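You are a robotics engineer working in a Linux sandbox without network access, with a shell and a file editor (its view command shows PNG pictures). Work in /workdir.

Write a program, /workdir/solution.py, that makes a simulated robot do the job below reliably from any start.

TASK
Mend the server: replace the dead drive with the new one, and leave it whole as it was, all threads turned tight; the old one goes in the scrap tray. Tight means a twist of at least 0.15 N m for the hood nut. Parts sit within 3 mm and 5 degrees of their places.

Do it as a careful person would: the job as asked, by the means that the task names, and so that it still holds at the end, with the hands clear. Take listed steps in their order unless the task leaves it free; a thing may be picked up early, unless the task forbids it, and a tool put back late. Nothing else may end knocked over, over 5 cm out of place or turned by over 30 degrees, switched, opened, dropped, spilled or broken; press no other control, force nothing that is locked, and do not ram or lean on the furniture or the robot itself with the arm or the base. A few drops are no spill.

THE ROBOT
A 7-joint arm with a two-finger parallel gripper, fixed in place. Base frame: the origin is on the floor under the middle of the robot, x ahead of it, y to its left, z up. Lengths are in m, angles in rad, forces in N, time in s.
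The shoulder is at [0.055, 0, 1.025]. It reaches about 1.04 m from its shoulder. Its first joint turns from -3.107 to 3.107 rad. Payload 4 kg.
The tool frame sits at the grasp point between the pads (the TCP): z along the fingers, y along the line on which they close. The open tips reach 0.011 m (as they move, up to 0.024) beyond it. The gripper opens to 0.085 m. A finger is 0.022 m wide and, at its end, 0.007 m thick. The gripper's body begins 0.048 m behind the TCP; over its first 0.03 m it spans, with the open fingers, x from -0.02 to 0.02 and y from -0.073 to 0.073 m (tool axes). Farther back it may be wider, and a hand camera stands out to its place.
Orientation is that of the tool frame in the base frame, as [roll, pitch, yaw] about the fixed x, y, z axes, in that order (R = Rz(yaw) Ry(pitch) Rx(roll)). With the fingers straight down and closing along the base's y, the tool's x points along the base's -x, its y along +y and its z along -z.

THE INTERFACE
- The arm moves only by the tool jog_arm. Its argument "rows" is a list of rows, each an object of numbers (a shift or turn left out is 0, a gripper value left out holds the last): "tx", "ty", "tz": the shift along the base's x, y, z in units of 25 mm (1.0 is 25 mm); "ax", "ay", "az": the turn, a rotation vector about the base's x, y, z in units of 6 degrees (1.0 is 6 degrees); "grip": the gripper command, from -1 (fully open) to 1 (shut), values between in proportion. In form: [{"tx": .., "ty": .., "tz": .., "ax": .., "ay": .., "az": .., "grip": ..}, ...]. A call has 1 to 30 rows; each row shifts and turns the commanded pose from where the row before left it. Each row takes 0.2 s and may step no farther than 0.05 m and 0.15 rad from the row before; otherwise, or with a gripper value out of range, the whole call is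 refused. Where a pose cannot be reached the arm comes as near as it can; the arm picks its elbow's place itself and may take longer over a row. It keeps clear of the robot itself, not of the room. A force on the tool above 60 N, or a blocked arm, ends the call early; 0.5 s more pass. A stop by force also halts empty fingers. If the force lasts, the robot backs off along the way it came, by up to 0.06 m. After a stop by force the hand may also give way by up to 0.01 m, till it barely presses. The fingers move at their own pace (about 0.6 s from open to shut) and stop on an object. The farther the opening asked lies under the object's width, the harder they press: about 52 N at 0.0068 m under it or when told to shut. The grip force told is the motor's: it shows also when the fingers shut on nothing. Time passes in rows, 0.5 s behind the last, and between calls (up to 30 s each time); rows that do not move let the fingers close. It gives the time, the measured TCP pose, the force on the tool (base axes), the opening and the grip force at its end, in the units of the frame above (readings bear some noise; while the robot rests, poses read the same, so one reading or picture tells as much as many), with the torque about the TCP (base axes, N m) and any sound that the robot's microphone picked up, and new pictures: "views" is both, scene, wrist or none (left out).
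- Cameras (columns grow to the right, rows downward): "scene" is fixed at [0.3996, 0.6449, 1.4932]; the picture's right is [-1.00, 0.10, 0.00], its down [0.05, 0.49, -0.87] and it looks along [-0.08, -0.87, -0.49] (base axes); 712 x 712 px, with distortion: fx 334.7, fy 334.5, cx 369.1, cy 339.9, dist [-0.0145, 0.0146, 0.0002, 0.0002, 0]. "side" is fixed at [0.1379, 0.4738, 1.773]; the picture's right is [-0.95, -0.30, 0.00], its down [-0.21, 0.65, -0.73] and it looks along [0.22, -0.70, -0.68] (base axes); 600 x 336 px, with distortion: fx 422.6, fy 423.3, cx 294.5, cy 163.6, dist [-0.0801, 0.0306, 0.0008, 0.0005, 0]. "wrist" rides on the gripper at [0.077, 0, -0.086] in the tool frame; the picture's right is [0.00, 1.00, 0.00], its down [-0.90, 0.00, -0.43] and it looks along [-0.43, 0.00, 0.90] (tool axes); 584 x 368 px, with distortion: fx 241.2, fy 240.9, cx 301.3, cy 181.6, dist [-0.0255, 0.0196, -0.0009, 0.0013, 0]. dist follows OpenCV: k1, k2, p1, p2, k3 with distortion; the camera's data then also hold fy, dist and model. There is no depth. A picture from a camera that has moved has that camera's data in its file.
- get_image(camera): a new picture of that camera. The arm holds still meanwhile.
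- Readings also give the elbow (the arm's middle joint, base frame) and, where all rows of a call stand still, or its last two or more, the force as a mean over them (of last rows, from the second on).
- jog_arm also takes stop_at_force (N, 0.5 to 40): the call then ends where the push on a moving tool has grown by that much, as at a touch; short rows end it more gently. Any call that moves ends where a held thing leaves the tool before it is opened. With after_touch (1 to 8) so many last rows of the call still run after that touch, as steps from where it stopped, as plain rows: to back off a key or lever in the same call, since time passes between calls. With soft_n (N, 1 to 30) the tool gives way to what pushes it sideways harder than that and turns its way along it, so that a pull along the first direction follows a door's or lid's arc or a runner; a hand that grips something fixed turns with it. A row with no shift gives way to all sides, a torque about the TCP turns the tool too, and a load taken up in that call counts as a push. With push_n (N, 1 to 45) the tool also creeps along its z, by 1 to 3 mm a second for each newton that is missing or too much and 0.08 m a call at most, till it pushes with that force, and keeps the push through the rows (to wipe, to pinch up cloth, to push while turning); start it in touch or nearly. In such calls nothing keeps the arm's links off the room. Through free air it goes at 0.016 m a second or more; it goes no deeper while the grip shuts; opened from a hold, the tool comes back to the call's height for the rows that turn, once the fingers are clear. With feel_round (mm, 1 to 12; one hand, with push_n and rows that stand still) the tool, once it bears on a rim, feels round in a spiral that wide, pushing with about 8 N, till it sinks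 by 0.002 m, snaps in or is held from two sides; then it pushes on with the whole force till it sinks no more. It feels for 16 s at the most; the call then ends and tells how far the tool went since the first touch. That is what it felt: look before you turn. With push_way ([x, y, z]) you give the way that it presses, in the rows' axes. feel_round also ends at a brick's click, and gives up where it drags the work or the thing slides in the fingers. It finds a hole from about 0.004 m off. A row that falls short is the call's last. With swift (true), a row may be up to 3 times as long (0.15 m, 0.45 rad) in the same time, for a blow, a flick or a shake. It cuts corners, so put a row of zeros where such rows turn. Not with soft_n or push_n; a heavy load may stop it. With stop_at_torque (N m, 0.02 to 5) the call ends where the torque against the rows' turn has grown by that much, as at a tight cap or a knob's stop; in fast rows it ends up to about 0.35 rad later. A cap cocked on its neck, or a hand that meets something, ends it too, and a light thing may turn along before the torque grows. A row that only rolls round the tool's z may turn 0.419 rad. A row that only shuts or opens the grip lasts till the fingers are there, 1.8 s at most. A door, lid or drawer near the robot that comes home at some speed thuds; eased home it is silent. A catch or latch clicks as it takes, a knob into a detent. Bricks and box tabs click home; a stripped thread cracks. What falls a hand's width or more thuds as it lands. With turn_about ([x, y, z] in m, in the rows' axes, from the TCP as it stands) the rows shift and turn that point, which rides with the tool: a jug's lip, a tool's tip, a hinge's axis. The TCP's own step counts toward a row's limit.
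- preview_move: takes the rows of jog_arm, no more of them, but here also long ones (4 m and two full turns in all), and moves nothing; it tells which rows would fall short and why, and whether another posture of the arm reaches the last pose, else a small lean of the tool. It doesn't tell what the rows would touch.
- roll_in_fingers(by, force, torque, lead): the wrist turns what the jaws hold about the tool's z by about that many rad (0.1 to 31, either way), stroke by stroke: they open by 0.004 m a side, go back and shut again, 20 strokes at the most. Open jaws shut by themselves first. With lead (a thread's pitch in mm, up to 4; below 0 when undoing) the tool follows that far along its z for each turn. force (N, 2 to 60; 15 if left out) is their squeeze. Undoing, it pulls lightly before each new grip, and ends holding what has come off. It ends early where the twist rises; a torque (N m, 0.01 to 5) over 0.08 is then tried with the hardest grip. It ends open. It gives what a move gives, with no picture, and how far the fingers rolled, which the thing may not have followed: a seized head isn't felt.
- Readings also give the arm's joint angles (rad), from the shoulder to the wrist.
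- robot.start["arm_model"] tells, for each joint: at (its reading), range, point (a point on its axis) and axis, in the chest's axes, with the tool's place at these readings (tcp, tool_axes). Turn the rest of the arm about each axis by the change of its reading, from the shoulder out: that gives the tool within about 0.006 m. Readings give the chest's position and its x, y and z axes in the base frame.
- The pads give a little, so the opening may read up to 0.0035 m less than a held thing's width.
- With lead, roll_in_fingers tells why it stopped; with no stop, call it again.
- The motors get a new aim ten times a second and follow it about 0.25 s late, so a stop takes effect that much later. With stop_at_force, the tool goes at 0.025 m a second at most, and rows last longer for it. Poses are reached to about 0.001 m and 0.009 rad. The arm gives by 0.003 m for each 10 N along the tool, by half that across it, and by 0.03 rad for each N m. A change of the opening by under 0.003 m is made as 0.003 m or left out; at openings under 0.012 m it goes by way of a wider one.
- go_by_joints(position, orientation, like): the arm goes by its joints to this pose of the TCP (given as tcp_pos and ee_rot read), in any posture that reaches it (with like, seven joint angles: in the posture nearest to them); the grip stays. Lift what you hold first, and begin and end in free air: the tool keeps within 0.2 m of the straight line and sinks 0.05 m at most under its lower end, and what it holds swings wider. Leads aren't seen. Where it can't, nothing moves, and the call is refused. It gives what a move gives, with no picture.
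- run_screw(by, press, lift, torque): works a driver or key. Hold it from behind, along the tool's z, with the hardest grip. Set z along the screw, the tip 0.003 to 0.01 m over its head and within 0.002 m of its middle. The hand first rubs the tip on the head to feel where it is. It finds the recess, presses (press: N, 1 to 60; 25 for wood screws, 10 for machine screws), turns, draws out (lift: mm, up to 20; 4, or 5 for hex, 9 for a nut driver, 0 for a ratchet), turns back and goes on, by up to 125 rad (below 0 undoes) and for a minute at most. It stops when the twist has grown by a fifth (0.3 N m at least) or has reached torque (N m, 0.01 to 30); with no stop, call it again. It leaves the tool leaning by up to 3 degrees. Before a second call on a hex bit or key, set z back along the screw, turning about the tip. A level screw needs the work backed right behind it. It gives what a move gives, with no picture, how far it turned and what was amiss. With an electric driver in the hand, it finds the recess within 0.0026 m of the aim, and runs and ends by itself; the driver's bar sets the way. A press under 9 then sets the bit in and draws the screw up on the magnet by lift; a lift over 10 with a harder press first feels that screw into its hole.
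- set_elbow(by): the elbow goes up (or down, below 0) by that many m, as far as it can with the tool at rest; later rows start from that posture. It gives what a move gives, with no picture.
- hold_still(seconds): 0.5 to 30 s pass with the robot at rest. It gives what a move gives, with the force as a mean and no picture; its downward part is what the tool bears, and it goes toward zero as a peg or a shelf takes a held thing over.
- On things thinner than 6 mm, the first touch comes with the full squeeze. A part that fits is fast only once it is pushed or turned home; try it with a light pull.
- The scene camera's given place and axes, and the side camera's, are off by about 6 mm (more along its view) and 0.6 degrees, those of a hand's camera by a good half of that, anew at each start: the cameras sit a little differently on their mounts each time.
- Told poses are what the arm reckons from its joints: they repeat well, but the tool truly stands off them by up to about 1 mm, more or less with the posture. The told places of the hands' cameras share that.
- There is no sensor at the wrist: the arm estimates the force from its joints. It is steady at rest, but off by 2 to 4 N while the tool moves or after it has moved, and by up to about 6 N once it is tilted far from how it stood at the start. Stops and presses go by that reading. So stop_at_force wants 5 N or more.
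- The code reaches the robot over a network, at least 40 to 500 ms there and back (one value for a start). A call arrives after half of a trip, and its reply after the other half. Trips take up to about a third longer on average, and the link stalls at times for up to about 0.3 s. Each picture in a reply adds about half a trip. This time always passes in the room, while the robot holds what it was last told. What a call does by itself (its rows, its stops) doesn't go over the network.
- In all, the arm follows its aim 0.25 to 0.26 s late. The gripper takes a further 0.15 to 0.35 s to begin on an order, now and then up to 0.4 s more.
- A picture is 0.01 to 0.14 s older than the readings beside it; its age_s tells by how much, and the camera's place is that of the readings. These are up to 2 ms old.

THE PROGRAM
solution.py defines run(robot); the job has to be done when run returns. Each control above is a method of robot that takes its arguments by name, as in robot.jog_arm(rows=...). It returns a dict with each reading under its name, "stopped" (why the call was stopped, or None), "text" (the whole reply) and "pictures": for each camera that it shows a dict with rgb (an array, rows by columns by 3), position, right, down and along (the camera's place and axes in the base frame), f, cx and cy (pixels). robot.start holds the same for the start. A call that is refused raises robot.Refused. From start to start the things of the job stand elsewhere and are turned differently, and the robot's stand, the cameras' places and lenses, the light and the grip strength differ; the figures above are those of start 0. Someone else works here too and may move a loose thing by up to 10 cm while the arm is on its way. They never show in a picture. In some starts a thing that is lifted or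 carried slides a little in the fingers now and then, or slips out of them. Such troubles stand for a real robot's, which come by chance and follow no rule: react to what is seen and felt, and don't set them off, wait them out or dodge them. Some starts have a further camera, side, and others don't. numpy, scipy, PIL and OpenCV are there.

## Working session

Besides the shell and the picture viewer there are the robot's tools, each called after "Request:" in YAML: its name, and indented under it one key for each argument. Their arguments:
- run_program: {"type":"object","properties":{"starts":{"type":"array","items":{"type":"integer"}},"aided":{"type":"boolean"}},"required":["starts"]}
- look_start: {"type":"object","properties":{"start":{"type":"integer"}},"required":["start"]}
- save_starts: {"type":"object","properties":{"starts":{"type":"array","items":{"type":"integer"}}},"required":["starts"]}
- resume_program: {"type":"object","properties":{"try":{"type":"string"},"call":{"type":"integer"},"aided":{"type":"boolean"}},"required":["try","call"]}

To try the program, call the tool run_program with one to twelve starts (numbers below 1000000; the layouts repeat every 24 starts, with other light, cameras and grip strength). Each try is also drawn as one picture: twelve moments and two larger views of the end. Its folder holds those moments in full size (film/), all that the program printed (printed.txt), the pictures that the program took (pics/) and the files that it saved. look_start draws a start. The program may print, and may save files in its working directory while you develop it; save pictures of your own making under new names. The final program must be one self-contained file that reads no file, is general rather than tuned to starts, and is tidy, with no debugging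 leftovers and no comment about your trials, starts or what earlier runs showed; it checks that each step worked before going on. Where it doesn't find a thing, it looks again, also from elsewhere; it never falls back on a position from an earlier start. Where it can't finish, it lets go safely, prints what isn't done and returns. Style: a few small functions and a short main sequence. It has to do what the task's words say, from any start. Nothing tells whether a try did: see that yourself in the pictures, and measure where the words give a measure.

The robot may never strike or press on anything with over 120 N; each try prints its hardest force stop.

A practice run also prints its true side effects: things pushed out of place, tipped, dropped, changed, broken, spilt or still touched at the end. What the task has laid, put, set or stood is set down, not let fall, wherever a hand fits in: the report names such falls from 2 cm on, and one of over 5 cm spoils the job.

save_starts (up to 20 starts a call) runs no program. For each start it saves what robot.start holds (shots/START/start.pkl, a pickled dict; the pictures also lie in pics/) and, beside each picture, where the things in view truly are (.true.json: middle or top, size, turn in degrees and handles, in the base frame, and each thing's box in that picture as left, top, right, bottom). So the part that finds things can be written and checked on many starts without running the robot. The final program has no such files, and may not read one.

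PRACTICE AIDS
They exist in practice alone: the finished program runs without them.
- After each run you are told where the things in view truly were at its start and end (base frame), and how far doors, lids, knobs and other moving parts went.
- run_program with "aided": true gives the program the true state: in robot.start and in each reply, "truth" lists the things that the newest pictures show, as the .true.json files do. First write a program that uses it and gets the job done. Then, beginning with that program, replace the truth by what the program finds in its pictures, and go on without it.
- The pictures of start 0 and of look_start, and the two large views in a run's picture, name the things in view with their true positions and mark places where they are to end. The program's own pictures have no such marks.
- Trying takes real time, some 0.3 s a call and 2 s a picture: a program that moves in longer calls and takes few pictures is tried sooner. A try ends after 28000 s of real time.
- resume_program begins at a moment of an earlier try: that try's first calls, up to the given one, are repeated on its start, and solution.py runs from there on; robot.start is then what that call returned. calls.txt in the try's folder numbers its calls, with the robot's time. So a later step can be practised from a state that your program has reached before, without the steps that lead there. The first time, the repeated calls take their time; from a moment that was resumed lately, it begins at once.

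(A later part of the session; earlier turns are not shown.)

```bash
cd /workdir; cat dev/job.py
```

```text
# ---------------------------------------------------------------- finding things

HEADROOM = 0.16  # above the bench, over all that is worked on


class BenchMap:
    """Where the bench top is bare."""

    CELL = 0.005

    def __init__(self, views, server, tint):
        x, y = np.mgrid[-1:1:self.CELL, -1:1:self.CELL]
        self.points, self.bare = np.dstack([x, y, np.full(x.shape, server[2, 3])]), np.zeros(x.shape, bool)
        for view in views:
            bare = ndimage.binary_erosion(ndimage.median_filter(is_bench(view, tint), 3), iterations=3, border_value=1)
            self.bare |= view.sample(view.clear & bare, view.project(self.points)) > 0
        self.mark(server, SERVER_SHAPE, margin=0.015)

    def mark(self, pose, shape, bare=False, margin=0.0):
        """Note the bench under a shape as taken, or as bare."""
        half = np.abs(shape[:, :2]).max(axis=0) + margin
        self.bare[(np.abs(apply(np.linalg.inv(pose), self.points)[..., :2]) < half).all(axis=2)] = bare
        self.distance = ndimage.distance_transform_edt(self.bare) - ndimage.distance_transform_edt(~self.bare)

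    def room(self, places):
        """How far each place lies from the nearest thing or edge; below zero within one."""
        cells = (np.moveaxis(places[..., :2], -1, 0) + 1) / self.CELL
        return ndimage.map_coordinates(self.distance, cells, order=1, mode="nearest") * self.CELL

    def spots(self, pose, shape, margin):
        """Poses on the bench, turned like `pose`, where a shape has room; the nearest first."""
        places = self.points[self.bare][::3]
        room = self.room(places[:, None] + apply(level((0, 0, 0), yaw_of(pose)), lattice(shape, (9, 9, 1)))).min(axis=1)
        cost = np.linalg.norm(places[:, :2] - pose[:2, 3], axis=1) + 10 * np.maximum(margin - room, 0)
        return (level(places[i], yaw_of(pose)) for i in np.argsort(cost) if room[i] > min(margin / 3, 0.012))


def turned_like(pose, other):
    """The pose of a part that looks alike both ways round, taken the way nearer to `other`."""
    return pose if pose[:3, 0] @ other[:3, 0] > 0 else pose @ frame(turn=(0, 0, np.pi))


class Lookout:
    """The robot at the bench, with what it knows of the things there."""

    def __init__(self, robot):
        self.arm = Arm(robot)
        self.bench = 0.75
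        self.tint = self.metal = self.map = self.server = None
        self.places = {}

    def go(self, target):
        self.arm.travel(target, self.bench + HEADROOM)

    def look_from(self, tool):
        self.go(self.arm.leaned(tool))
        if not self.arm.part:
            self.arm.open(OPEN)
        return self.arm.look()

    def looks_from(self, tools):
        """Pictures from those of the poses that the arm can get to."""
        for tool in tools:
            with suppress(OutOfReach):
                yield self.look_from(tool)

    def overviews(self, bearings=None):
        """Pictures from high over the bench."""
        for bearing in self.arm.bearing(self.server) + np.array([0, 0.55, -0.55]) if bearings is None else bearings:
            stands = [(bearing, radius, self.bench + z, 0, -0.35, 0) for radius, z in ((0.48, 0.43), (0.58, 0.32))]
            yield from islice(self.looks_from(map(self.arm.unpolar, stands)), 1)

    def above(self, pose):
        """The tool pose that has the camera straight over a thing."""
        return hand((*pose[:2, 3], self.bench + 0.325), self.arm.bearing(pose), 0.35) @ frame(-self.arm.eye)

    def search(self, near):
        """Pictures of where a thing was, then of the whole bench, then of what the server hides from those."""
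        yield from self.looks_from([] if near is None else [self.above(near)])
        yield from self.overviews()
        corners = (-0.15, -0.1, 0), (-0.13, 0.07, 0), (0.13, 0.07, 0), (0.15, -0.1, 0)
        yield from self.looks_from(self.above(self.server @ frame(corner)) for corner in corners)

    def amid_bench(self, view, pose, radius):
        """Whether the bench shows round a thing, as it doesn't round the pictures on the leaflet."""
        around = np.vstack([circle(share * radius, self.bench)[:, :3] for share in (1, 1.3, 1.6)])
        bare = view.read(is_bench(view, self.tint), around + (*pose[:2, 3], 0))
        return bare.sum() > 0.27 * len(bare) and apart(pose, self.server) < 0.7

    def find(self, part, spot, size, least=0.7, measure=None):
        """Search for a part with `spot`, and prove each sighting from straight above, or with `measure`."""
        def seen(view):
            return sorted((fit for fit in spot(view) if self.amid_bench(view, fit[0], size)), key=lambda fit: -fit[1])

        def from_above(rough):
            fits = seen(self.look_from(self.above(rough)))
            return best(fit for fit in fits if apart(fit[0], rough) < 0.01 + size / 2)

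        for view in self.search(self.places.get(part.name)):
            for rough in [rough for rough, share in seen(view)[:3] if share > 0.6 * least]:
                with suppress(OutOfReach):
                    pose, share = (measure or from_above)(rough)
                    if share > least and apply(pose, part.shape)[:, 2].min() > self.bench - 0.02:
                        return pose
        raise Setback(f"the {part.name} is not to be seen")

    def note(self, part, pose):
        """Note where a part is. It keeps the way round that it was last known to have."""
        self.places[part.name] = turned_like(pose, self.places.get(part.name, self.server))
        return self.places[part.name]

    def find_server(self, z_spread=0.0):
        self.places[SERVER.name] = self.server
        hood = self.find(SERVER, lambda view: spot_hoods(view, self.bench + CASE_HEIGHT, z_spread), 0.13)
        self.server = self.note(SERVER, level((*hood[:2, 3], self.bench), yaw_of(hood)))
        self.places[HOOD.name] = shifted(self.server, z=CASE_HEIGHT)

    def find_case(self):
        self.places[CASE.name] = self.server
        self.server = self.note(CASE, self.find(CASE, lambda view: spot_cases(view, self.bench), 0.13, 0.55))

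    def find_tray(self):
        return self.note(TRAY, self.find(TRAY, lambda view: spot_trays(view, self.bench), 0.13, 0.75))

    def colour(self, part, view):
        if part is HOOD:
            return is_metal(crop_to_bench(view, self.tint), self.metal)
        return is_red(view) if part is DEAD_DRIVE else is_green(view, self.tint)

    def find_by_colour(self, part, middle, fit, least):
        """Find a part by its colour, and how it stands or lies by several pictures. `fit` refines that pose."""
        def patches(view):
            return spot_colour(view, self.colour(part, view), self.bench + 0.06, 0 if part is HOOD else 0.035)

        def measure(rough):
            stands = [self.above(rough) @ frame((x, y, 0)) for x, y in ((0, 0), (0, -0.07), (-0.08, 0), (0, 0.07))]
            views = [self.look_from(stands[0]), *self.looks_from(stands[1:])]
            around = np.vstack([circle(0.11, z)[:, :3] for z in (0, HEADROOM)]) + (*rough[:2, 3], self.bench)
            masks = [self.colour(part, view) & view.clear & view.covered(around) for view in views]
            return fit(views, *match_masks(views, masks, part.paint, middle))

        return self.find(part, patches, 0.1, least, measure)

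    def find_drive(self, drive):
        return self.note(drive, self.find_by_colour(drive, DRIVE_NECK, fit_drive, 0.5))

    def find_hood(self):
        def upright(view):
            return chain(spot_hoods(view, self.bench), spot_hoods(view, self.bench + CASE_HEIGHT))

        with suppress(Setback):
            return self.note(HOOD, self.find(HOOD, upright, 0.13))
        return self.note(HOOD, self.find_by_colour(HOOD, HOOD_BOX.mean(axis=0), fit_fallen_hood, 0.55))

    def find_supplies(self):
        self.find_tray()
        self.places[HOLDER.name] = self.find_drive(NEW_DRIVE)

    def nut_on_hood(self):
        """A nut that lies loose on the hood of the shut server, if there is one."""
        def loose(pose):
            x, y, _ = np.abs(apply(np.linalg.inv(self.server), pose[:3, 3]))
            return x < 0.08 and y < 0.05 and np.hypot(x - STUDS[1], y) > 0.011

        nuts = spot_nuts(self.look_from(self.above(self.server)), self.bench + HOOD_TOP, loose)
        nut, share = best(fit for fit in nuts if loose(fit[0]))
        return nut if share > 0.7 else None

    def nut_on_bench(self, size, least):
        """A nut with bare bench `size` away from it, and not under the leaflet that stands behind the server."""
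        def nuts(view):
            return spot_nuts(view, self.bench, lambda pose: self.amid_bench(view, pose, size)
                             and (np.linalg.inv(self.server) @ pose)[1, 3] < 0.13)

        return self.find(NUT, nuts, size, least)

    def find_nut(self):
        """Find a loose nut. One that lies flat where it was put has kept its way up."""
        nut = self.nut_on_hood()
        for size, least in ((0.022, 0.65), (0.11, 0.7), (0.11, 0.5)):
            with suppress(Setback):
                nut = self.nut_on_bench(size, least) if nut is None else nut
        if nut is None:
            raise Setback("no loose nut is to be seen")
        last = self.places.get(NUT.name, nut)
        return nut @ NUT_FLIPPED if apart(nut, last) < 0.03 and nut[2, 2] * last[2, 2] < -0.5 else nut

    def map_bench(self):
        self.map = BenchMap(list(self.overviews()), self.server, self.tint)

    def free_spot(self, near, shape, margin):
        for spot in self.map.spots(near, shape, margin):
            if 0.3 < apart(spot, frame(self.arm.shoulder)) < 0.64:
                return spot
        raise Setback("there is no room on the bench")

    def bearings(self):
        """Where to look first: toward the orange tray in the fixed cameras' pictures, then round the hand."""
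        start = self.arm.bearing(self.arm.tool)
        for name, picture in self.arm.robot.start["pictures"].items():
            view = View(picture)
            for patch in blobs(is_orange(view), 100)[:2] if name != "wrist" else []:
                place = frame(view.on_plane([patch.mean(axis=0)], self.bench)[0])
                if apart(place, frame(self.arm.shoulder)) < 1 and abs(self.arm.bearing(place) - start) < 1.8:
                    yield self.arm.bearing(place)
        yield from np.clip(start + np.array([0, -0.6, 0.6, -1.2, 1.2]), -2.8, 2.8)

    def survey(self):
        for glimpse in self.overviews(self.bearings()):
            hood, _ = best(spot_servers(glimpse))
            for view in [] if hood is None else self.overviews([self.arm.bearing(hood)]):
                hood, _ = best(spot_servers(view))
                if hood is not None:
                    square = level((0, 0, 0), self.arm.bearing(hood) - np.pi / 2)
                    self.server = turned_like(shifted(hood, z=-CASE_HEIGHT), square)
                    self.bench, self.tint = self.server[2, 3], tint_round(view, self.server, (0.15, 0.2, 0.25, 0.3))
                    self.metal = tint_round(view, shifted(hood, z=HOOD_HEIGHT), (0.035,))
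                    self.places[HOOD.name] = hood
                    return
        raise Setback("the server is not to be seen")

    def calibrate(self):
        """Find how the hand's camera truly sits, from pictures of the hood all round."""
        self.find_server(z_spread=0.01)
        stands = [(0, 0, 0.13, 0), (-0.01, 0, 0.06, 0), (-0.05, -0.02, 0.06, 1), (0, -0.02, 0.13, 1),
                  (0.05, -0.02, 0.06, 1), (0.01, 0, 0.06, 2), (0, 0, 0.13, 2)]
        views = [self.look_from(self.server @ hand((x, y, HOOD_TOP + z), quarter * np.pi / 2))
                 for x, y, z, quarter in stands]
        server, share = fit_edges(views, server_edges, self.server, (0.01, 0.01, 0, 0, 0, 0.05),
                                  (16, 12, 8, 5, 3, 2, 2, 2), mount_spread=[0.004] * 3 + [0.008] * 3)
        if share < 0.75:
            raise Setback("the pictures of the hood don't agree")
        self.server, self.arm.mount = server, views[0].mount


# ---------------------------------------------------------------- handling things


def grips_on(part):
    """The ways to hold a part: how far each is from the straight grip, the tool's pose on the part, and the width.

    The finger tips stay short of the faces that they point at, so that the part can lie on either.
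    """
    for hold, lean in product(part.holds, np.arange(-20, 22) * np.pi / 21):
        if abs(lean) < hold.lean:
            tip = tip_reach(hold.width)
            grip = backed(hand((0, 0, hold.necks[int(lean != 0)]), 0, lean), tip - 0.0055)
            ahead = np.sign(grip[:3, 2].round(2))
            tips, piece = apply(grip, box(0.011, 0, tip, tip)), apply(np.linalg.inv(hold.site), hold.piece)
            beyond = np.maximum((tips * ahead).max(axis=0) - (piece * ahead).max(axis=0) + 0.0015, 0)
            grip = hold.site @ shifted(grip, *-beyond * ahead)
            straight = lean == 0 and hold.width == part.holds[0].width and not hold.site[:2, 3].any()
            tilt = tilt_of(grip @ DOWN)
            yield 0 if straight else 3 + 2 * tilt + 3 * (tilt > MOST_TILT), grip, hold.width


class Handler(Lookout):
    """Takes parts up and puts them down."""

    def __init__(self, robot):
        super().__init__(robot)
        self.failed = []

    def awkwardness(self, tool, width, part=None):
        """How ill a pose suits the hand for a grip so wide; without bound where it would meet anything but `part`."""
        tilt, poses = tilt_of(tool @ DOWN), (tool, backed(tool, 0.06), shifted(tool, z=0.04))
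        if tilt > MOST_TILT or self.arm.spin(tool) > 2.5 or not all(map(self.arm.reaches, poses)):
            return np.inf
        solids = [(shape, pose) for name, pose in {**self.places, CASE.name: self.server}.items()
                  for shape in SOLIDS.get(name, []) if part is None or name != part.name]
        cost = 0.1 * tilt + 0.05 * self.arm.spin(tool)
        for failed in self.failed:
            cost += 2 * np.exp(-np.sum((step_between(tool, failed) / np.repeat([0.03, 0.5], 3)) ** 2))
        for piece in hand_pieces(*np.linspace(width + 0.004, min(width + PLAY, OPEN), 3)):
            points = apply(tool, piece)
            in_things = max(depth_in(shape, pose, points).max() for shape, pose in solids)
            depth = max(in_things, self.bench - points[:, 2].min())
            if depth > 0.001:
                return np.inf
            room = self.map.room(points[points[:, 2] < self.bench + HOOD_TOP]).min(initial=1)
            cost += 20 * max(depth + 0.015, 0) + 500 * max(in_things + 0.003, 0) + 5 * np.clip(0.02 - room, 0, 0.04)
        return cost

    def try_best(self, options, cost, act):
        """Act on the cheapest of the options that the arm can get to. Gives that option."""
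        costs = [cost(option) for option in options]
        for i in [i for i in np.argsort(costs)[:20] if costs[i] < np.inf]:
            with suppress(OutOfReach):
                act(options[i])
< truncated lines 292-446 >
...t
        spot = self.free_spot(level(near[:3, 3], yaw_of(self.server)), part.shape, max(room, part.room))
        try:
            self.put_down(spot)
        except Setback:
            self.map.mark(spot, part.shape)
            raise

    def free_hand(self):
        """Put down what the hand holds, on a bare spot or else on what is under it, and lift the hand clear."""
        for _ in range(3):
            with suppress(Setback):
                if self.arm.part:
                    self.lift(HEADROOM)
                    self.park(self.arm.held)
        if self.arm.part or self.arm.pinching:
            self.arm.touch(0.3, pace=0.004)
            self.let_go()
        self.lift(HEADROOM)


# ---------------------------------------------------------------- the job

NUT_GRIP, HANDLE_GRIP, DRIVE_GRIP = 0.0255, HOOD_HEIGHT + 0.0255, 0.093  # the TCP's height over the part's foot


def lies_in(tray, drive):
    """Whether a drive lies wholly within the tray, below its rim."""
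    return depth_in(TRAY_SHAPE, tray, apply(drive, DRIVE_BLOCK)).min() > -0.006


class Job(Handler):
    """The steps of the job. Each begins by looking how things stand, so it can be taken again after a setback."""

    def __init__(self, robot):
        super().__init__(robot)
        self.home = self.bay = None
        self.drift, self.retakes = np.zeros(2), 0

    # ---- the server as a whole

    def within_reach(self, server):
        places = [(x, 0, HOOD_TOP + 0.06) for x in STUDS] + [(x, 0, HEADROOM + 0.095) for x in BAYS]
        return all(self.arm.reaches(server @ hand(place)) for place in places)

    def carry_server(self, target):
        """Take the shut server by the ends of its handle, just off the bench, to another place.

        The hand leans far, since the arm can't lift that weight with its wrist stretched out over it.
        The server swings as it hangs, so it lands a little off; the next carry allows for that drift.
        """
        arm = self.arm
        self.take(SERVER, self.server, hand((0, -0.01, HOOD_TOP + 0.0245), np.pi / 2, 0.9), HANDLE_LENGTH)
        way = shifted(target, *-self.drift) @ np.linalg.inv(level((*arm.held[:2, 3], self.bench), yaw_of(arm.held)))
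        try:
            arm.move(shifted(arm.aim, z=0.015), 0.002)
            arm.glide(way @ arm.aim, 0.002, 25)
        finally:
            if arm.part:
                arm.move(shifted(arm.aim, z=-0.018), 0.001)
                self.let_go()
        self.server = target
        self.find_server()
        self.drift += 0.7 * (self.server[:2, 3] - target[:2, 3])

    def bring_server_near(self):
        self.find_server()
        if self.within_reach(self.server):
            return
        self.home = self.server if self.home is None else self.home
        self.map_bench()
        self.map.mark(self.server, SERVER_SHAPE, bare=True, margin=0.016)
        spots = self.map.spots(self.server, SERVER_SHAPE, SERVER.room)
        target = next((spot for spot in spots if self.within_reach(spot @ frame((0, 0.012, 0)))), None)
        if target is None:
            raise Setback("there is no room for the server within reach")
        self.carry_server(target)
        if not self.within_reach(self.server):
            raise Setback("the server is still out of reach")

    def put_server_back(self):
        self.find_server()
        for _ in range(5):
            if self.home is None or apart(self.server, self.home) < 0.0025:
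                return
            self.carry_server(self.home)
        if apart(self.server, self.home) > 0.01:
            raise Setback("the server isn't back in its place")

    # ---- the nuts

    def over_stud(self, stud):
        """Line the fingers up over a stud. Gives the grip of a nut that is home there."""
        if not self.arm.part:
            self.arm.open(2 * NUT_RADIUS + PLAY)
        grip = hand((stud, 0, HOOD_TOP + NUT_GRIP), np.pi / 2)
        self.server = self.line_up(SERVER, self.server, grip, 0.035)
        return self.server @ grip

    def nut_height(self, stud):
        """How high a nut stands over the hood on this stud; None if there is none."""
        view, seat = self.arm.look(), self.server @ frame((stud, 0, HOOD_TOP))
        beside = np.vstack([edge((-0.01, y, 0), (0.01, y, 0)) for y in (-0.027, 0.017)])
        on_nut, on_hood = (np.median(view.read(view.grey, apply(seat, points[:, :3])))
                           for points in (circle(0.008, NUT_HEIGHT / 2), beside))
        if on_nut > 0.53 * on_hood:
            return None
        nut, _ = best(fit_edges([view], nut_edges, shifted(seat, z=z), (0.001, 0.0003, 0.003, 0, 0, 0), (4, 3, 2))
                      for z in (0, 0.003, 0.006, 0.009))
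        return nut[2, 3] - seat[2, 3]

    def turn_nut(self, place, **roll):
        """Roll the nut between the fingers, which are first set straight at this place over its stud."""
        self.arm.move(hand(place, yaw_of(self.arm.aim)))
        stopped = self.arm.do("roll_in_fingers", **roll)
        if "on nothing" in stopped:
            self.arm.open(2 * NUT_RADIUS + PLAY)
            raise Setback("the nut has left its stud")
        return stopped

    def unscrew(self, grip, way_up):
        """Turn the nut between the fingers off its stud, and lift it away."""
        place = grip[:3, 3]
        for _ in range(7):
            if "come off" in self.turn_nut(place, by=-12.0, lead=-NUT_PITCH, force=25):
                self.arm.grasp(NUT, self.arm.tool @ np.linalg.inv(hand((0, 0, NUT_GRIP))) @ way_up, 2 * NUT_RADIUS)
                return self.lift(HEADROOM, 8)
            place = (*place[:2], self.arm.tool[2, 3])
        raise Setback("the nut doesn't come off")

    def park_nut(self, side):
        """Put the held nut before a corner of the server, and leave room for the hood."""
        self.map.mark(self.free_spot(self.server, HOOD_SHAPE, HOOD.room), HOOD_SHAPE)
        self.park(self.server @ frame((2 * side, -0.12, 0)))

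    def take_nut_off(self, stud):
        self.map_bench()
        self.find_server()
        grip = self.over_stud(stud)
        if self.nut_height(stud) is not None:
            self.arm.glide(grip, 0.003, 8)
            self.unscrew(grip, np.eye(4))
        elif (nut := self.nut_on_hood()) is not None:
            self.fetch(NUT, nut)
        else:
            return
        self.park_nut(stud)

    def set_on_thread(self, thread):
        """Set the held nut on the start of its thread; where it lands on the stud's end, the hand feels round."""
        arm = self.arm
        self.go(arm.placing(shifted(thread, z=0.03)))
        landed = self.lower(thread, 0.03)
        if landed > 0.0012:
            stopped = arm.do("jog_arm", rows=rows_of(np.zeros((3, 6))), push_n=8, feel_round=4)
            arm.aim = arm.tool
            if "sank" not in stopped and arm.held[2, 3] - thread[2, 3] > max(landed - 0.002, 0.0012):
                raise Setback("the nut doesn't go on its stud")

    def put_nut_on(self, stud):
        self.map_bench()
        self.find_server()
        grip = start = self.over_stud(stud)
        if self.nut_height(stud) is None:
            self.fetch(NUT, self.find_nut())
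            self.lift(0.02)
            grip = self.over_stud(stud)
            thread = apply(self.server, (stud, 0, HOOD_TOP + 0.005))
            self.set_on_thread(level(thread, yaw_of(grip @ self.arm.load)))
            self.arm.part, start = None, self.arm.tool
            grip[:2, 3] = start[:2, 3]
        else:
            self.arm.glide(grip, 0.003, 8)
        for torque in [0.25] * 6 + [0.18] * 2:
            if "torque asked" in self.turn_nut(start[:3, 3], by=12.0, lead=NUT_PITCH, force=15, torque=torque):
                break
            start = grip
        else:
            self.unscrew(grip, NUT_FLIPPED)
            raise Setback("the nut doesn't get tight, as if it were upside down")
        self.over_stud(stud)
        height = self.nut_height(stud)
        if height is None or height > 0.0035:
            raise Setback("the nut isn't down on the hood")

    # ---- the hood

    def stands_at(self, pose, height):
        return tilt_of(pose) < 0.03 and abs(pose[2, 3] - self.bench - height) < 0.005

    def take_hood_off(self):
        self.map_bench()
        hood = self.find_hood()
        if not self.stands_at(hood, 0):
            self.fetch(HOOD, hood)
            self.lift(HEADROOM, 12)
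            self.park(self.server)

    def put_hood_on(self):
        if self.stands_at(self.find_hood(), CASE_HEIGHT):
            return
        self.take_hood_off()
        self.find_case()
        over_case = self.handier((0, 0, CASE_HEIGHT + HANDLE_GRIP), self.server)
        self.server = self.line_up(CASE, self.server, over_case, 0.04)
        hood = self.find_hood()
        self.take(HOOD, hood, self.handier((0, 0, HANDLE_GRIP), hood, self.server), HANDLE_WIDTH)
        self.lift(0.02)
        self.seat(shifted(self.server, z=CASE_HEIGHT), HEADROOM - CASE_HEIGHT, 0.002)
        self.let_go()
        if not self.stands_at(self.find_hood(), CASE_HEIGHT):
            raise Setback("the hood isn't on the case")

    # ---- the drives

    def over_bay(self, bay):
        """Line the open fingers up over a bay. Gives the pose of a drive that is home there, and its grip."""
        grip = self.handier((0, 0, DRIVE_GRIP), self.server)
        self.server = self.line_up(CASE, self.server, shifted(grip, x=bay, z=BAY_FLOOR), 0.06)
        return self.server @ frame((bay, 0, BAY_FLOOR)), grip

    def dead_bay(self):
        """The bay in which a drive's shoulders are red."""
        self.find_case()
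        view = self.arm.look()
        shares = shoulder_shares(view, is_red(view), self.server)
        if max(shares) < 0.3:
            raise Setback("no dead drive is to be seen")
        return BAYS[np.argmax(shares)]

    def unplug(self):
        """Pull the held drive off its plug. With its elbow lower the arm pulls harder."""
        start = self.arm.aim
        for _ in range(3):
            self.arm.move(shifted(start, z=0.03), 0.001)
            if self.arm.tool[2, 3] > start[2, 3] + 0.015:
                return
            self.arm.move(start)
            self.arm.do("set_elbow", by=-0.08)
        self.let_go()
        raise Setback("the drive doesn't come off its plug")

    def lay_in(self, tray):
        """Lay the held drive flat: set its foot down at a slant, then let it swing down between the pads."""
        arm = self.arm
        quarter = min(range(4), key=lambda each: abs(wrap(yaw_of(tray) + each * np.pi / 2 - arm.bearing(tray))))
        foot = tray @ level((0, 0, TRAY_FLOOR + DRIVE_THICKNESS / 2), quarter * np.pi / 2) @ frame((0.055, 0, 0))

        def tool(slant, lean):
            return foot @ hand((-DRIVE_GRIP * np.sin(slant), 0, DRIVE_GRIP * np.cos(slant)), 0, lean)

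        view = self.look_from(shifted(tool(0.9, 0.9), z=HEADROOM))
        floor = view.read(is_orange(view), apply(tray, 0.85 * lattice(TRAY_SHAPE, (9, 9, 1))))
        if floor.sum() < 0.75 * len(floor):
            raise Setback("the tray is no longer where it was seen")
        self.go(shifted(tool(0.9, 0.9), z=0.02))
        if not arm.touch(0.035):
            raise Setback("the tray's floor was not felt")
        for slant in np.linspace(1.0, 1.4, 5):
            if arm.move(tool(slant, 0.9 - 0.7 * (slant - 0.9)), 0.002, stop_at_force=20):
                break
        self.let_go()

    def scrap_dead_drive(self):
        """A drive that has slipped is taken up and laid down again, unless it lies in the tray where no grip fits."""
        self.map_bench()
        tray = self.find_tray()
        if self.bay is None:
            bay = self.dead_bay()
            drive, grip = self.over_bay(bay)
            self.arm.glide(drive @ grip, 0.003, 8)
            self.arm.grasp(DEAD_DRIVE, drive, DRIVE_WIDTH)
            self.bay = bay
        else:
            drive = self.find_drive(DEAD_DRIVE)
            self.retakes += 1
            if self.retakes > 3 and lies_in(tray, drive):
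                return
            self.fetch(DEAD_DRIVE, drive)
        self.unplug()
        self.lift(HEADROOM)
        self.lay_in(tray)
        if not lies_in(tray, self.find_drive(DEAD_DRIVE)):
            raise Setback("the dead drive isn't in the tray")

    def fit_new_drive(self):
        self.map_bench()
        self.find_case()
        home, grip = self.over_bay(self.bay)
        drive = self.find_drive(NEW_DRIVE)
        if apart(drive, home) > 0.008 or tilt_of(drive) > 0.3:
            self.fetch(NEW_DRIVE, drive)
            self.lift(0.04)
            self.seat(home, HEADROOM - BAY_FLOOR, 0.006)
            drive = self.arm.held
            self.let_go()
        self.press_home(home @ shifted(grip, z=DRIVE_HEIGHT + tip_reach(0) - DRIVE_GRIP), drive[2, 3] - home[2, 3])

    def press_home(self, tool, over):
        """Press on the tab of a drive that stands `over` its place with the shut finger tips, till its plug snaps."""
        arm, start = self.arm, shifted(tool, z=over + 0.02)
        self.go(start)
        arm.open(0)
        arm.touch(over + 0.028)
        while "snap" not in arm.sounds and arm.aim[2, 3] > tool[2, 3] - 0.04 and arm.reading["ft_force"][2] < 50:
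            arm.move(shifted(arm.aim, z=-0.003))
        arm.move(start)
        if "snap" not in arm.sounds:
            raise Setback("the new drive didn't snap in")


def attempt(job, step, tries=20):
    """Take a step, again after a setback. Gives the last setback if it can't be done."""
    for _ in range(tries):
        try:
            return step()
        except Setback as setback:
            last = setback
        with suppress(Setback):
            job.free_hand()
    return last


def run(robot):
    job = Job(robot)
    steps = [("find the server", job.survey),
             ("feel the bench", job.feel_bench),
             ("check the hand's camera", job.calibrate),
             ("find the scrap tray and the new drive", job.find_supplies),
             ("bring the server within reach", job.bring_server_near),
             ("take the first nut off", lambda: job.take_nut_off(STUDS[0])),
             ("take the second nut off", lambda: job.take_nut_off(STUDS[1])),
             ("take the hood off", job.take_hood_off),
             ("put the dead drive in the scrap tray", job.scrap_dead_drive),
             ("plug the new drive in", job.fit_new_drive),
             ("put the hood on", job.put_hood_on),
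             ("screw the first nut tight", lambda: job.put_nut_on(STUDS[0])),
             ("screw the second nut tight", lambda: job.put_nut_on(STUDS[1])),
             ("put the server back in its place", job.put_server_back)]
    for count, (name, step) in enumerate(steps):
        setback = attempt(job, step)
        if setback:
            print(f"Could not {name}: {setback}. Not done: {', '.join(name for name, _ in steps[count:])}.")
            return
    print("The server is mended.")
```

```bash
cd /workdir; sed -n 286,450p dev/job.py
```

```text
    def try_best(self, options, cost, act):
        """Act on the cheapest of the options that the arm can get to. Gives that option."""
        costs = [cost(option) for option in options]
        for i in [i for i in np.argsort(costs)[:20] if costs[i] < np.inf]:
            with suppress(OutOfReach):
                act(options[i])
                return options[i]
        raise Setback("the hand has no way there")

    def handier(self, place, *poses):
        """Of the two grips across a place on a part, the one that spins the wrist less at these poses of it."""
        grips = [hand(place, heading) for heading in (0, np.pi)]
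        return min(grips, key=lambda grip: max(self.arm.spin(pose @ grip) for pose in poses))

    def feel_bench(self):
        """Take the bench's height with the finger tips."""
        self.map_bench()
        spot = self.free_spot(self.server, box(0.04, 0.04, 0, 0), 0.035)
        self.arm.open(0.036)
        tools = [spot @ hand((0, 0, 0.025), heading) for heading in ROUND]
        self.try_best(tools, lambda tool: self.awkwardness(tool, 0.02), lambda tool: self.go(backed(tool, 0.025)))
        heights = []
        while len(heights) < 2 or abs(heights[-1] - heights[-2]) > 0.001:
            if len(heights) > 5 or not self.arm.touch(0.06, pace=0.001 if heights else 0.003):
                raise Setback("the bench was not felt")
            heights.append(self.arm.tool[2, 3] - tip_reach(self.arm.gap))
            self.arm.move(shifted(self.arm.tool, z=0.008))
        self.bench = self.server[2, 3] = heights[-1]

    def look_again(self, part, pose):
        """A part's pose by a new picture, and how well that shows it. A drive is only seen to be still there."""
        def fitted(guess):
            return best(fit_edges([view], edges_at(part, guess), guess, (0.004, 0.004, 0, 0, 0, 0.05), reaches,
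                                  frame(guess[:3, 3])) for reaches in ((8, 5, 3, 2, 2), (3, 2, 2)))

        view = self.arm.look()
        if part.shape is DRIVE_SHAPE:
            painted = part.paint(view, pose)
            return pose, (painted & self.colour(part, view)).sum() / max(painted.sum(), 1)
        if part is NUT and tilt_of(pose) < 0.12:
            flipped, share = fitted(pose @ NUT_FLIPPED)
            if share > 0.65 and shows_collar(view, flipped):
                self.places[NUT.name] = flipped
                raise Setback("the nut lies upside down")
        return fitted(pose)

    def line_up(self, part, pose, grip, back):
        """Bring the hand to `back` short of its grip on a part, by what the camera shows. Gives the part's pose."""
        self.go(backed(pose @ grip, back))
        for _ in range(3):
            seen, share = self.look_again(part, pose)
            if share < 0.45 and part is HOOD and tilt_of(pose) > 1:
                break  # its faces mirror the bench from here
            if share < 0.45:
                raise Setback(f"the {part.name} is no longer where it was seen")
            change, pose = apart(seen, pose), seen
            self.arm.move(backed(pose @ grip, back))
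            if change < 0.0015:
                break
        return pose

    def take(self, part, pose, grip, width):
        """Line up before a part, put the fingers round it and grasp it."""
        self.failed.append(pose @ grip)
        self.arm.open(width + PLAY)
        pose = self.line_up(part, pose, grip, 0.06 if part.shape is DRIVE_SHAPE else 0.035)
        self.arm.glide(pose @ grip, 0.003, 8)
        self.arm.grasp(part, pose, width, np.linalg.inv(grip)[1, 3])
        self.failed.clear()

    def locate(self, part):
        return self.find_nut() if part is NUT else self.find_hood() if part is HOOD else self.find_drive(part)

    def fetch(self, part, pose):
        """Take a part by the straight grip. One that lies or stands awkwardly is first set up elsewhere."""
        def cost(way):
            detour, grip, width = way
            return detour + self.awkwardness(pose @ grip, width, part)

        for _ in range(5):
            detour, _, _ = self.try_best(list(grips_on(part)), cost, lambda way: self.take(part, pose, *way[1:]))
            if not detour:
                return
            self.lift(HEADROOM)
            self.park(pose, room=0.08 if part is NUT else 0)
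            pose = self.locate(part)
        raise Setback(f"the {part.name} can't be set upright")

    def lift(self, to, force=15):
        """Lift the hand straight up, till it and its load are this high over the bench."""
        by = self.bench + to + self.arm.depth(self.arm.tool) - self.arm.tool[2, 3]
        self.arm.glide(self.arm.drawn_in(self.arm.polar(shifted(self.arm.aim, z=max(by, 0)))), 0.004, force)

    def check_load(self):
        """See how the held part lies now: it may have slid along the fingers, or swung between them."""
        arm = self.arm
        if arm.part is not NUT and arm.width == arm.part.holds[0].width:
            view, spread = arm.look(past_load=False), (0.003, 0.001, 0.003, 0.01, 0.04, 0.01)
            guesses = [arm.tool @ frame((0, 0, slide), (0, swing, 0)) @ arm.load
                       for slide in (0, -0.003, 0.003, 0.006, 0.009) for swing in np.linspace(-0.16, 0.16, 9)]
            edges = edges_at(arm.part, arm.held)
            pose, share = best(fit_edges([view], edges, guess, spread, (5, 3, 2, 2), arm.tool) for guess in guesses)
            if share > 0.8:
                arm.load = np.linalg.inv(arm.tool) @ pose

    def lower(self, pose, over):
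        """Lower the held part from `over` a pose till it bears on something. Gives how high it stopped."""
        self.arm.move(self.arm.placing(shifted(pose, z=over)))
        for _ in range(2):
            if not self.arm.touch(over + 0.012):
                raise Setback(f"nothing was felt under the {self.arm.part.name}")
            over = self.arm.held[2, 3] - pose[2, 3]
            if over < 0.002:
                break
        return over

    def seat(self, pose, over, slack):
        """Put the held part home; where it lands on an edge, try a little to each side."""
        self.go(self.arm.placing(shifted(pose, z=over)))
        self.check_load()
        around = np.vstack([circle(radius, 0, count=6)[:, :3] for radius in (0.0012, 0.0024)])
        for count, offset in enumerate([(0, 0, 0), (0, 0, 0), *around]):
            if self.lower(pose @ frame(offset), over) < slack:
                return
            self.arm.move(shifted(self.arm.aim, z=0.006))
            if count % 4 == 0:
                self.check_load()
            over = self.arm.held[2, 3] - pose[2, 3]
        raise Setback(f"the {self.arm.part.name} doesn't go home")

    def let_go(self):
        """Open the fingers and draw them back."""
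        if self.arm.part:
            self.places[self.arm.part.name] = self.arm.held
        self.arm.open(self.arm.gap + PLAY)
        self.arm.move(backed(self.arm.aim, 0.05), 0.008)

    def put_down(self, spot):
        """Set the held part down: upright if it can be, else with its top to a side from which the hand can come."""
        arm, part = self.arm, self.arm.part
        outward = level((0, 0, 0), arm.bearing(spot))[:3, 0]
        inward = np.interp(apart(spot, frame(arm.shoulder)), (0.42, 0.54), (0, 1))
        across = arm.load[1, :3]
        laid = NUT_ON_SIDE if abs(across[2]) > 0.9 else np.eye(4)
        stances = [resting(part.shape, turn_of(laid @ frame(turn=turn * across))) for turn in ROUND[::3]]
        poses = [spot @ frame(turn=(0, 0, turn)) @ stance for turn in ROUND for stance in stances]

        def cost(pose):
            cramped = max(1 - self.map.room(apply(pose, lattice(part.shape, (5, 5, 2)))).min() / part.room, 0)
            return (5 * tilt_of(pose) + abs(pose[:3, 2] @ outward + inward) - 0.1 * pose[:3, 0] @ self.server[:3, 0]
                    + 2 * cramped ** 2 + self.awkwardness(arm.placing(pose), arm.width, part))

        pose = self.try_best(poses, cost, lambda pose: self.go(arm.placing(shifted(pose, z=0.03))))
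        self.check_load()
        if self.lower(pose, 0.02) > 0.012:
            raise Setback(f"the place for the {part.name} is taken")
        self.let_go()

    def park(self, near, room=0.0):
        """Put the held part on bare bench near a pose. A spot that won't do isn't tried again."""
        part = self.arm.part
        spot = self.free_spot(level(near[:3, 3], yaw_of(self.server)), part.shape, max(room, part.room))
        try:
            self.put_down(spot)
        except Setback:
```

```bash
cd /workdir; cat dev/arm.py
```

```text
# ---------------------------------------------------------------- the arm

OPEN, PLAY, MOST_TILT = 0.085, 0.016, 1.01
DOWN = frame(turn=(np.pi, 0, 0))


class Setback(Exception):
    """A step went wrong; it may be tried again."""


class OutOfReach(Setback):
    """The arm can't get there."""


def hand(xyz, heading=0.0, lean=0.0):
    """A tool pose: fingers down, the camera toward `heading`, the fingers leaning that way by `lean`."""
    return level(xyz, heading) @ frame(turn=(0, -lean, 0)) @ DOWN


def hand_pieces(*gaps):
    """Points throughout each piece of the gripper at these openings, its camera and the wrist, in the tool frame."""
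    fingers = [np.vstack([np.linspace(piece[:, None], piece, 9)[1:5].reshape(-1, 3) for piece in pieces])
               for pieces in zip(*map(finger_pieces, gaps))]
    camera = lattice(box(0.03, 0.045, -0.115, -0.07) + (0.07, 0, 0), (4, 7, 2))
    wrist = np.vstack([circle(0.049, z, count=24)[:, :3] for z in np.linspace(-0.34, -0.08, 18)])
    return fingers + [camera, wrist]


def backed(tool, by):
    return tool @ frame((0, 0, -by))


def step_between(a, b):
    """The shift and the turn, in the base's axes, from one pose to another."""
    return np.concatenate([b[:3, 3] - a[:3, 3], turn_of(b[:3, :3] @ a[:3, :3].T)])


def stepped(pose, step):
    return frame(pose[:3, 3] + step[:3], step[3:]) @ frame(turn=turn_of(pose))


def steps_along(poses):
    return [step_between(a, b) for a, b in zip(poses, poses[1:])]


def rows_of(steps):
    units = np.repeat([0.025, np.radians(6)], 3)
    return [dict(zip(("tx", "ty", "tz", "ax", "ay", "az"), (step / units).tolist())) for step in steps]


class Arm:
    """Moves in whole poses, and keeps track of the pose that it aims at and of what the fingers hold."""

    def __init__(self, robot):
        self.robot, self.reading = robot, robot.start
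        model = robot.start["arm_model"]
        joints = np.array(model["point"])
        self.shoulder = np.array([*joints[0, :2], joints[1, 2]]) + robot.start["chest position"]
        self.span = np.linalg.norm(np.diff(joints[[1, 3, 5]], axis=0), axis=1).sum() - 0.014
        self.wrist = np.linalg.norm(model["tcp"] - joints[5])
        self.eye = apply(np.linalg.inv(self.tool), robot.start["pictures"]["wrist"]["position"])
        self.aim, self.mount, self.sounds = self.tool, np.eye(4), ""
        self.part = self.load = self.width = None

    @property
    def tool(self):
        return frame(self.reading["tcp_pos"], Rotation.from_euler("xyz", self.reading["ee_rot"]).as_rotvec())

    @property
    def gap(self):
        return self.reading["finger_gap"]

    @property
    def pinching(self):
        return self.gap > 0.005 and self.reading["grip_force"] > 10

    def do(self, control, **arguments):
        try:
            self.reading = getattr(self.robot, control)(**arguments)
        except self.robot.Refused as refusal:
            raise Setback(str(refusal))
        self.sounds += str(self.reading.get("heard", ""))
        if self.reading["stopped"] or control in ("roll_in_fingers", "set_elbow"):
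            self.aim = self.tool
        if self.part and (self.gap < self.width - 0.005 or "left the tool" in self.reading["text"]):
            part, self.part = self.part, None
            self.do("hold_still", seconds=1.5)
            raise Setback(f"the {part.name} slipped out of the fingers")
        return self.reading["stopped"] or ""

    def look(self, past_load=True):
        held = [apply(self.load, self.part.shape)] if past_load and self.part else []
        picture = self.robot.get_image(camera="wrist")["pictures"]["wrist"]
        return View(picture, self.mount, self.tool, self.gap, held)

    def reaches(self, tool):
        return np.linalg.norm(backed(tool, self.wrist)[:3, 3] - self.shoulder) <= self.span

    def bearing(self, pose):
        x, y = pose[:2, 3] - self.shoulder[:2]
        return np.arctan2(y, x)

    def polar(self, tool, spin_near=0.0):
        """A tool pose as seen from the shoulder: bearing, radius, height, two tilts and the wrist's spin."""
        bearing = self.bearing(tool)
        turned = level((0, 0, 0), -bearing) @ tool @ DOWN
        tilt = np.cross((0, 0, 1), turned[:3, 2]) / np.sinc(tilt_of(turned) / np.pi)
        spin = spin_near + wrap(yaw_of(frame(turn=-tilt) @ turned) - spin_near)
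        return np.array([bearing, np.linalg.norm(tool[:2, 3] - self.shoulder[:2]), tool[2, 3], *tilt[:2], spin])

    def unpolar(self, values):
        bearing, radius, z, tilt_x, tilt_y, spin = values
        tilted = level((*self.shoulder[:2], z), bearing) @ frame((radius, 0, 0), (tilt_x, tilt_y, 0))
        return tilted @ frame(turn=(0, 0, spin)) @ DOWN

    def spin(self, tool):
        return abs(self.polar(tool)[5])

    def drawn_in(self, values, change=(0, -0.002, 0, 0, 0, 0)):
        """The pose of these polar values, changed bit by bit till the arm reaches it."""
        for count in range(100):
            tool = self.unpolar(values + count * np.array(change))
            if self.reaches(tool):
                return tool
        raise OutOfReach("a place is too far off")

    def leaned(self, tool):
        return self.drawn_in(self.polar(tool), (0, -0.0005, 0, 0, -0.01, 0))

    def jog(self, steps, **options):
        """Run the steps, a row each. Gives why they were stopped, if they were."""
        for first in range(0, len(steps), 30):
            for step in steps[first:first + 30]:
                self.aim = stepped(self.aim, step)
            stopped = self.do("jog_arm", rows=rows_of(steps[first:first + 30]), **options)
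            if stopped:
                return stopped
        miss = step_between(self.aim, self.tool)
        if np.linalg.norm(miss[:3]) < 0.002 and np.linalg.norm(miss[3:]) < 0.02:
            self.aim = stepped(self.aim, 0.25 * miss)
        return ""

    def move(self, target, pace=0.005, **options):
        start, step = self.aim, step_between(self.aim, target)
        count = int(max(np.linalg.norm(step[:3]) / pace, np.linalg.norm(step[3:]) / 0.06)) + 1
        stopped = self.jog([step / count] * count, **options)
        if stopped and "row's line" in self.reading["text"]:
            gone = step_between(start, self.tool)[:3] @ step[:3] / max(step[:3] @ step[:3], 1e-12)
            self.aim = stepped(start, gone * step)
        return stopped

    def glide(self, target, pace=0.005, force=12):
        """Go straight to the target, feeling for anything in the way."""
        for _ in range(2):
            if not self.move(target, pace, stop_at_force=force):
                return
        raise Setback("something is in the way")

    def touch(self, depth, force=6, pace=0.002):
        """Go down by `depth` at most. Tells whether something was met."""
        return bool(self.move(shifted(self.aim, z=-depth), pace, stop_at_force=force))

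    def path(self, corners):
        """Poses from the tool's own through corners that are given as polar values."""
        pace, poses = (0.016 if self.part else 0.028), [self.aim]
        for a, b in zip(corners, corners[1:]):
            change = np.abs(b - a)
            length = np.linalg.norm([change[0] * max(a[1], b[1]), change[1], change[2]])
            count = int(np.ceil(max(length, change[[0, 3, 4, 5]].sum() / 3.2) / pace))
            for share in np.arange(1, count + 1) / max(count, 1):
                poses.append(self.drawn_in(a + (b - a) * share ** 2 * (3 - 2 * share)))
        return poses

    def passable(self, poses):
        some = [poses[i] for i in np.unique(np.linspace(0, len(poses) - 1, 31).round().astype(int))]
        return len(some) < 2 or "every row" in self.robot.preview_move(rows=rows_of(steps_along(some)))["text"]

    def travel(self, target, over):
        """Go up over a height, round the shoulder, and down to the target; by a wider way near the robot's mast."""
        start, end = self.polar(self.aim, self.reading["joint angles"][6]), self.polar(target)
        height = over + max(self.depth(self.unpolar(values)) for values in np.linspace(start, end, 9))
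        floor = np.array([-np.inf, -np.inf, height, -np.inf, -np.inf, -np.inf])
        wide = np.array([end[0], 0.6, height + 0.11, 0, 0, end[5]])
        for by_way_of in ([], [wide]):
            poses = self.path([start, np.maximum(start, floor), *by_way_of, np.maximum(end, floor)])
            if self.passable(poses + self.path([np.maximum(end, floor), end])[1:]):
                break
        else:
            raise OutOfReach("the arm can't get to a place")
        stopped = self.jog(steps_along(poses))
        if stopped:
            raise (OutOfReach if "robot's body" in stopped else Setback)("the arm was stopped on its way")
        if end[2] < height:
            self.glide(target)

    def open(self, gap):
        self.part, gap = None, min(gap, OPEN)
        if abs(self.gap - gap) > 0.003:
            self.do("jog_arm", rows=[{"grip": 1 - 2 * gap / OPEN}])

    def grasp(self, part, pose, width, aside=0.0):
        """Shut the fingers on the part at `pose`. It is `width` wide there; its middle comes to lie `aside` of them."""
        self.do("jog_arm", rows=[{"grip": 1.0}])
        self.do("hold_still", seconds=0.5)
        if not -0.004 < self.gap - width < 0.002:
            self.open(max(width, self.gap) + PLAY)
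            raise Setback(f"the fingers missed the {part.name}")
        self.part, self.load, self.width, self.sounds = part, np.linalg.inv(self.tool) @ pose, width, ""
        self.load[1, 3] = aside

    @property
    def held(self):
        """The held part's pose."""
        return self.tool @ self.load

    def placing(self, pose):
        """The tool pose that puts the held part at `pose`."""
        return pose @ np.linalg.inv(self.load)

    def depth(self, tool):
        """How far the hand, or what it holds, reaches below the TCP in this pose."""
        points = hand_pieces(0) + ([apply(self.load, self.part.shape)] if self.part else [])
        return tool[2, 3] - apply(tool, np.vstack(points))[:, 2].min()
```

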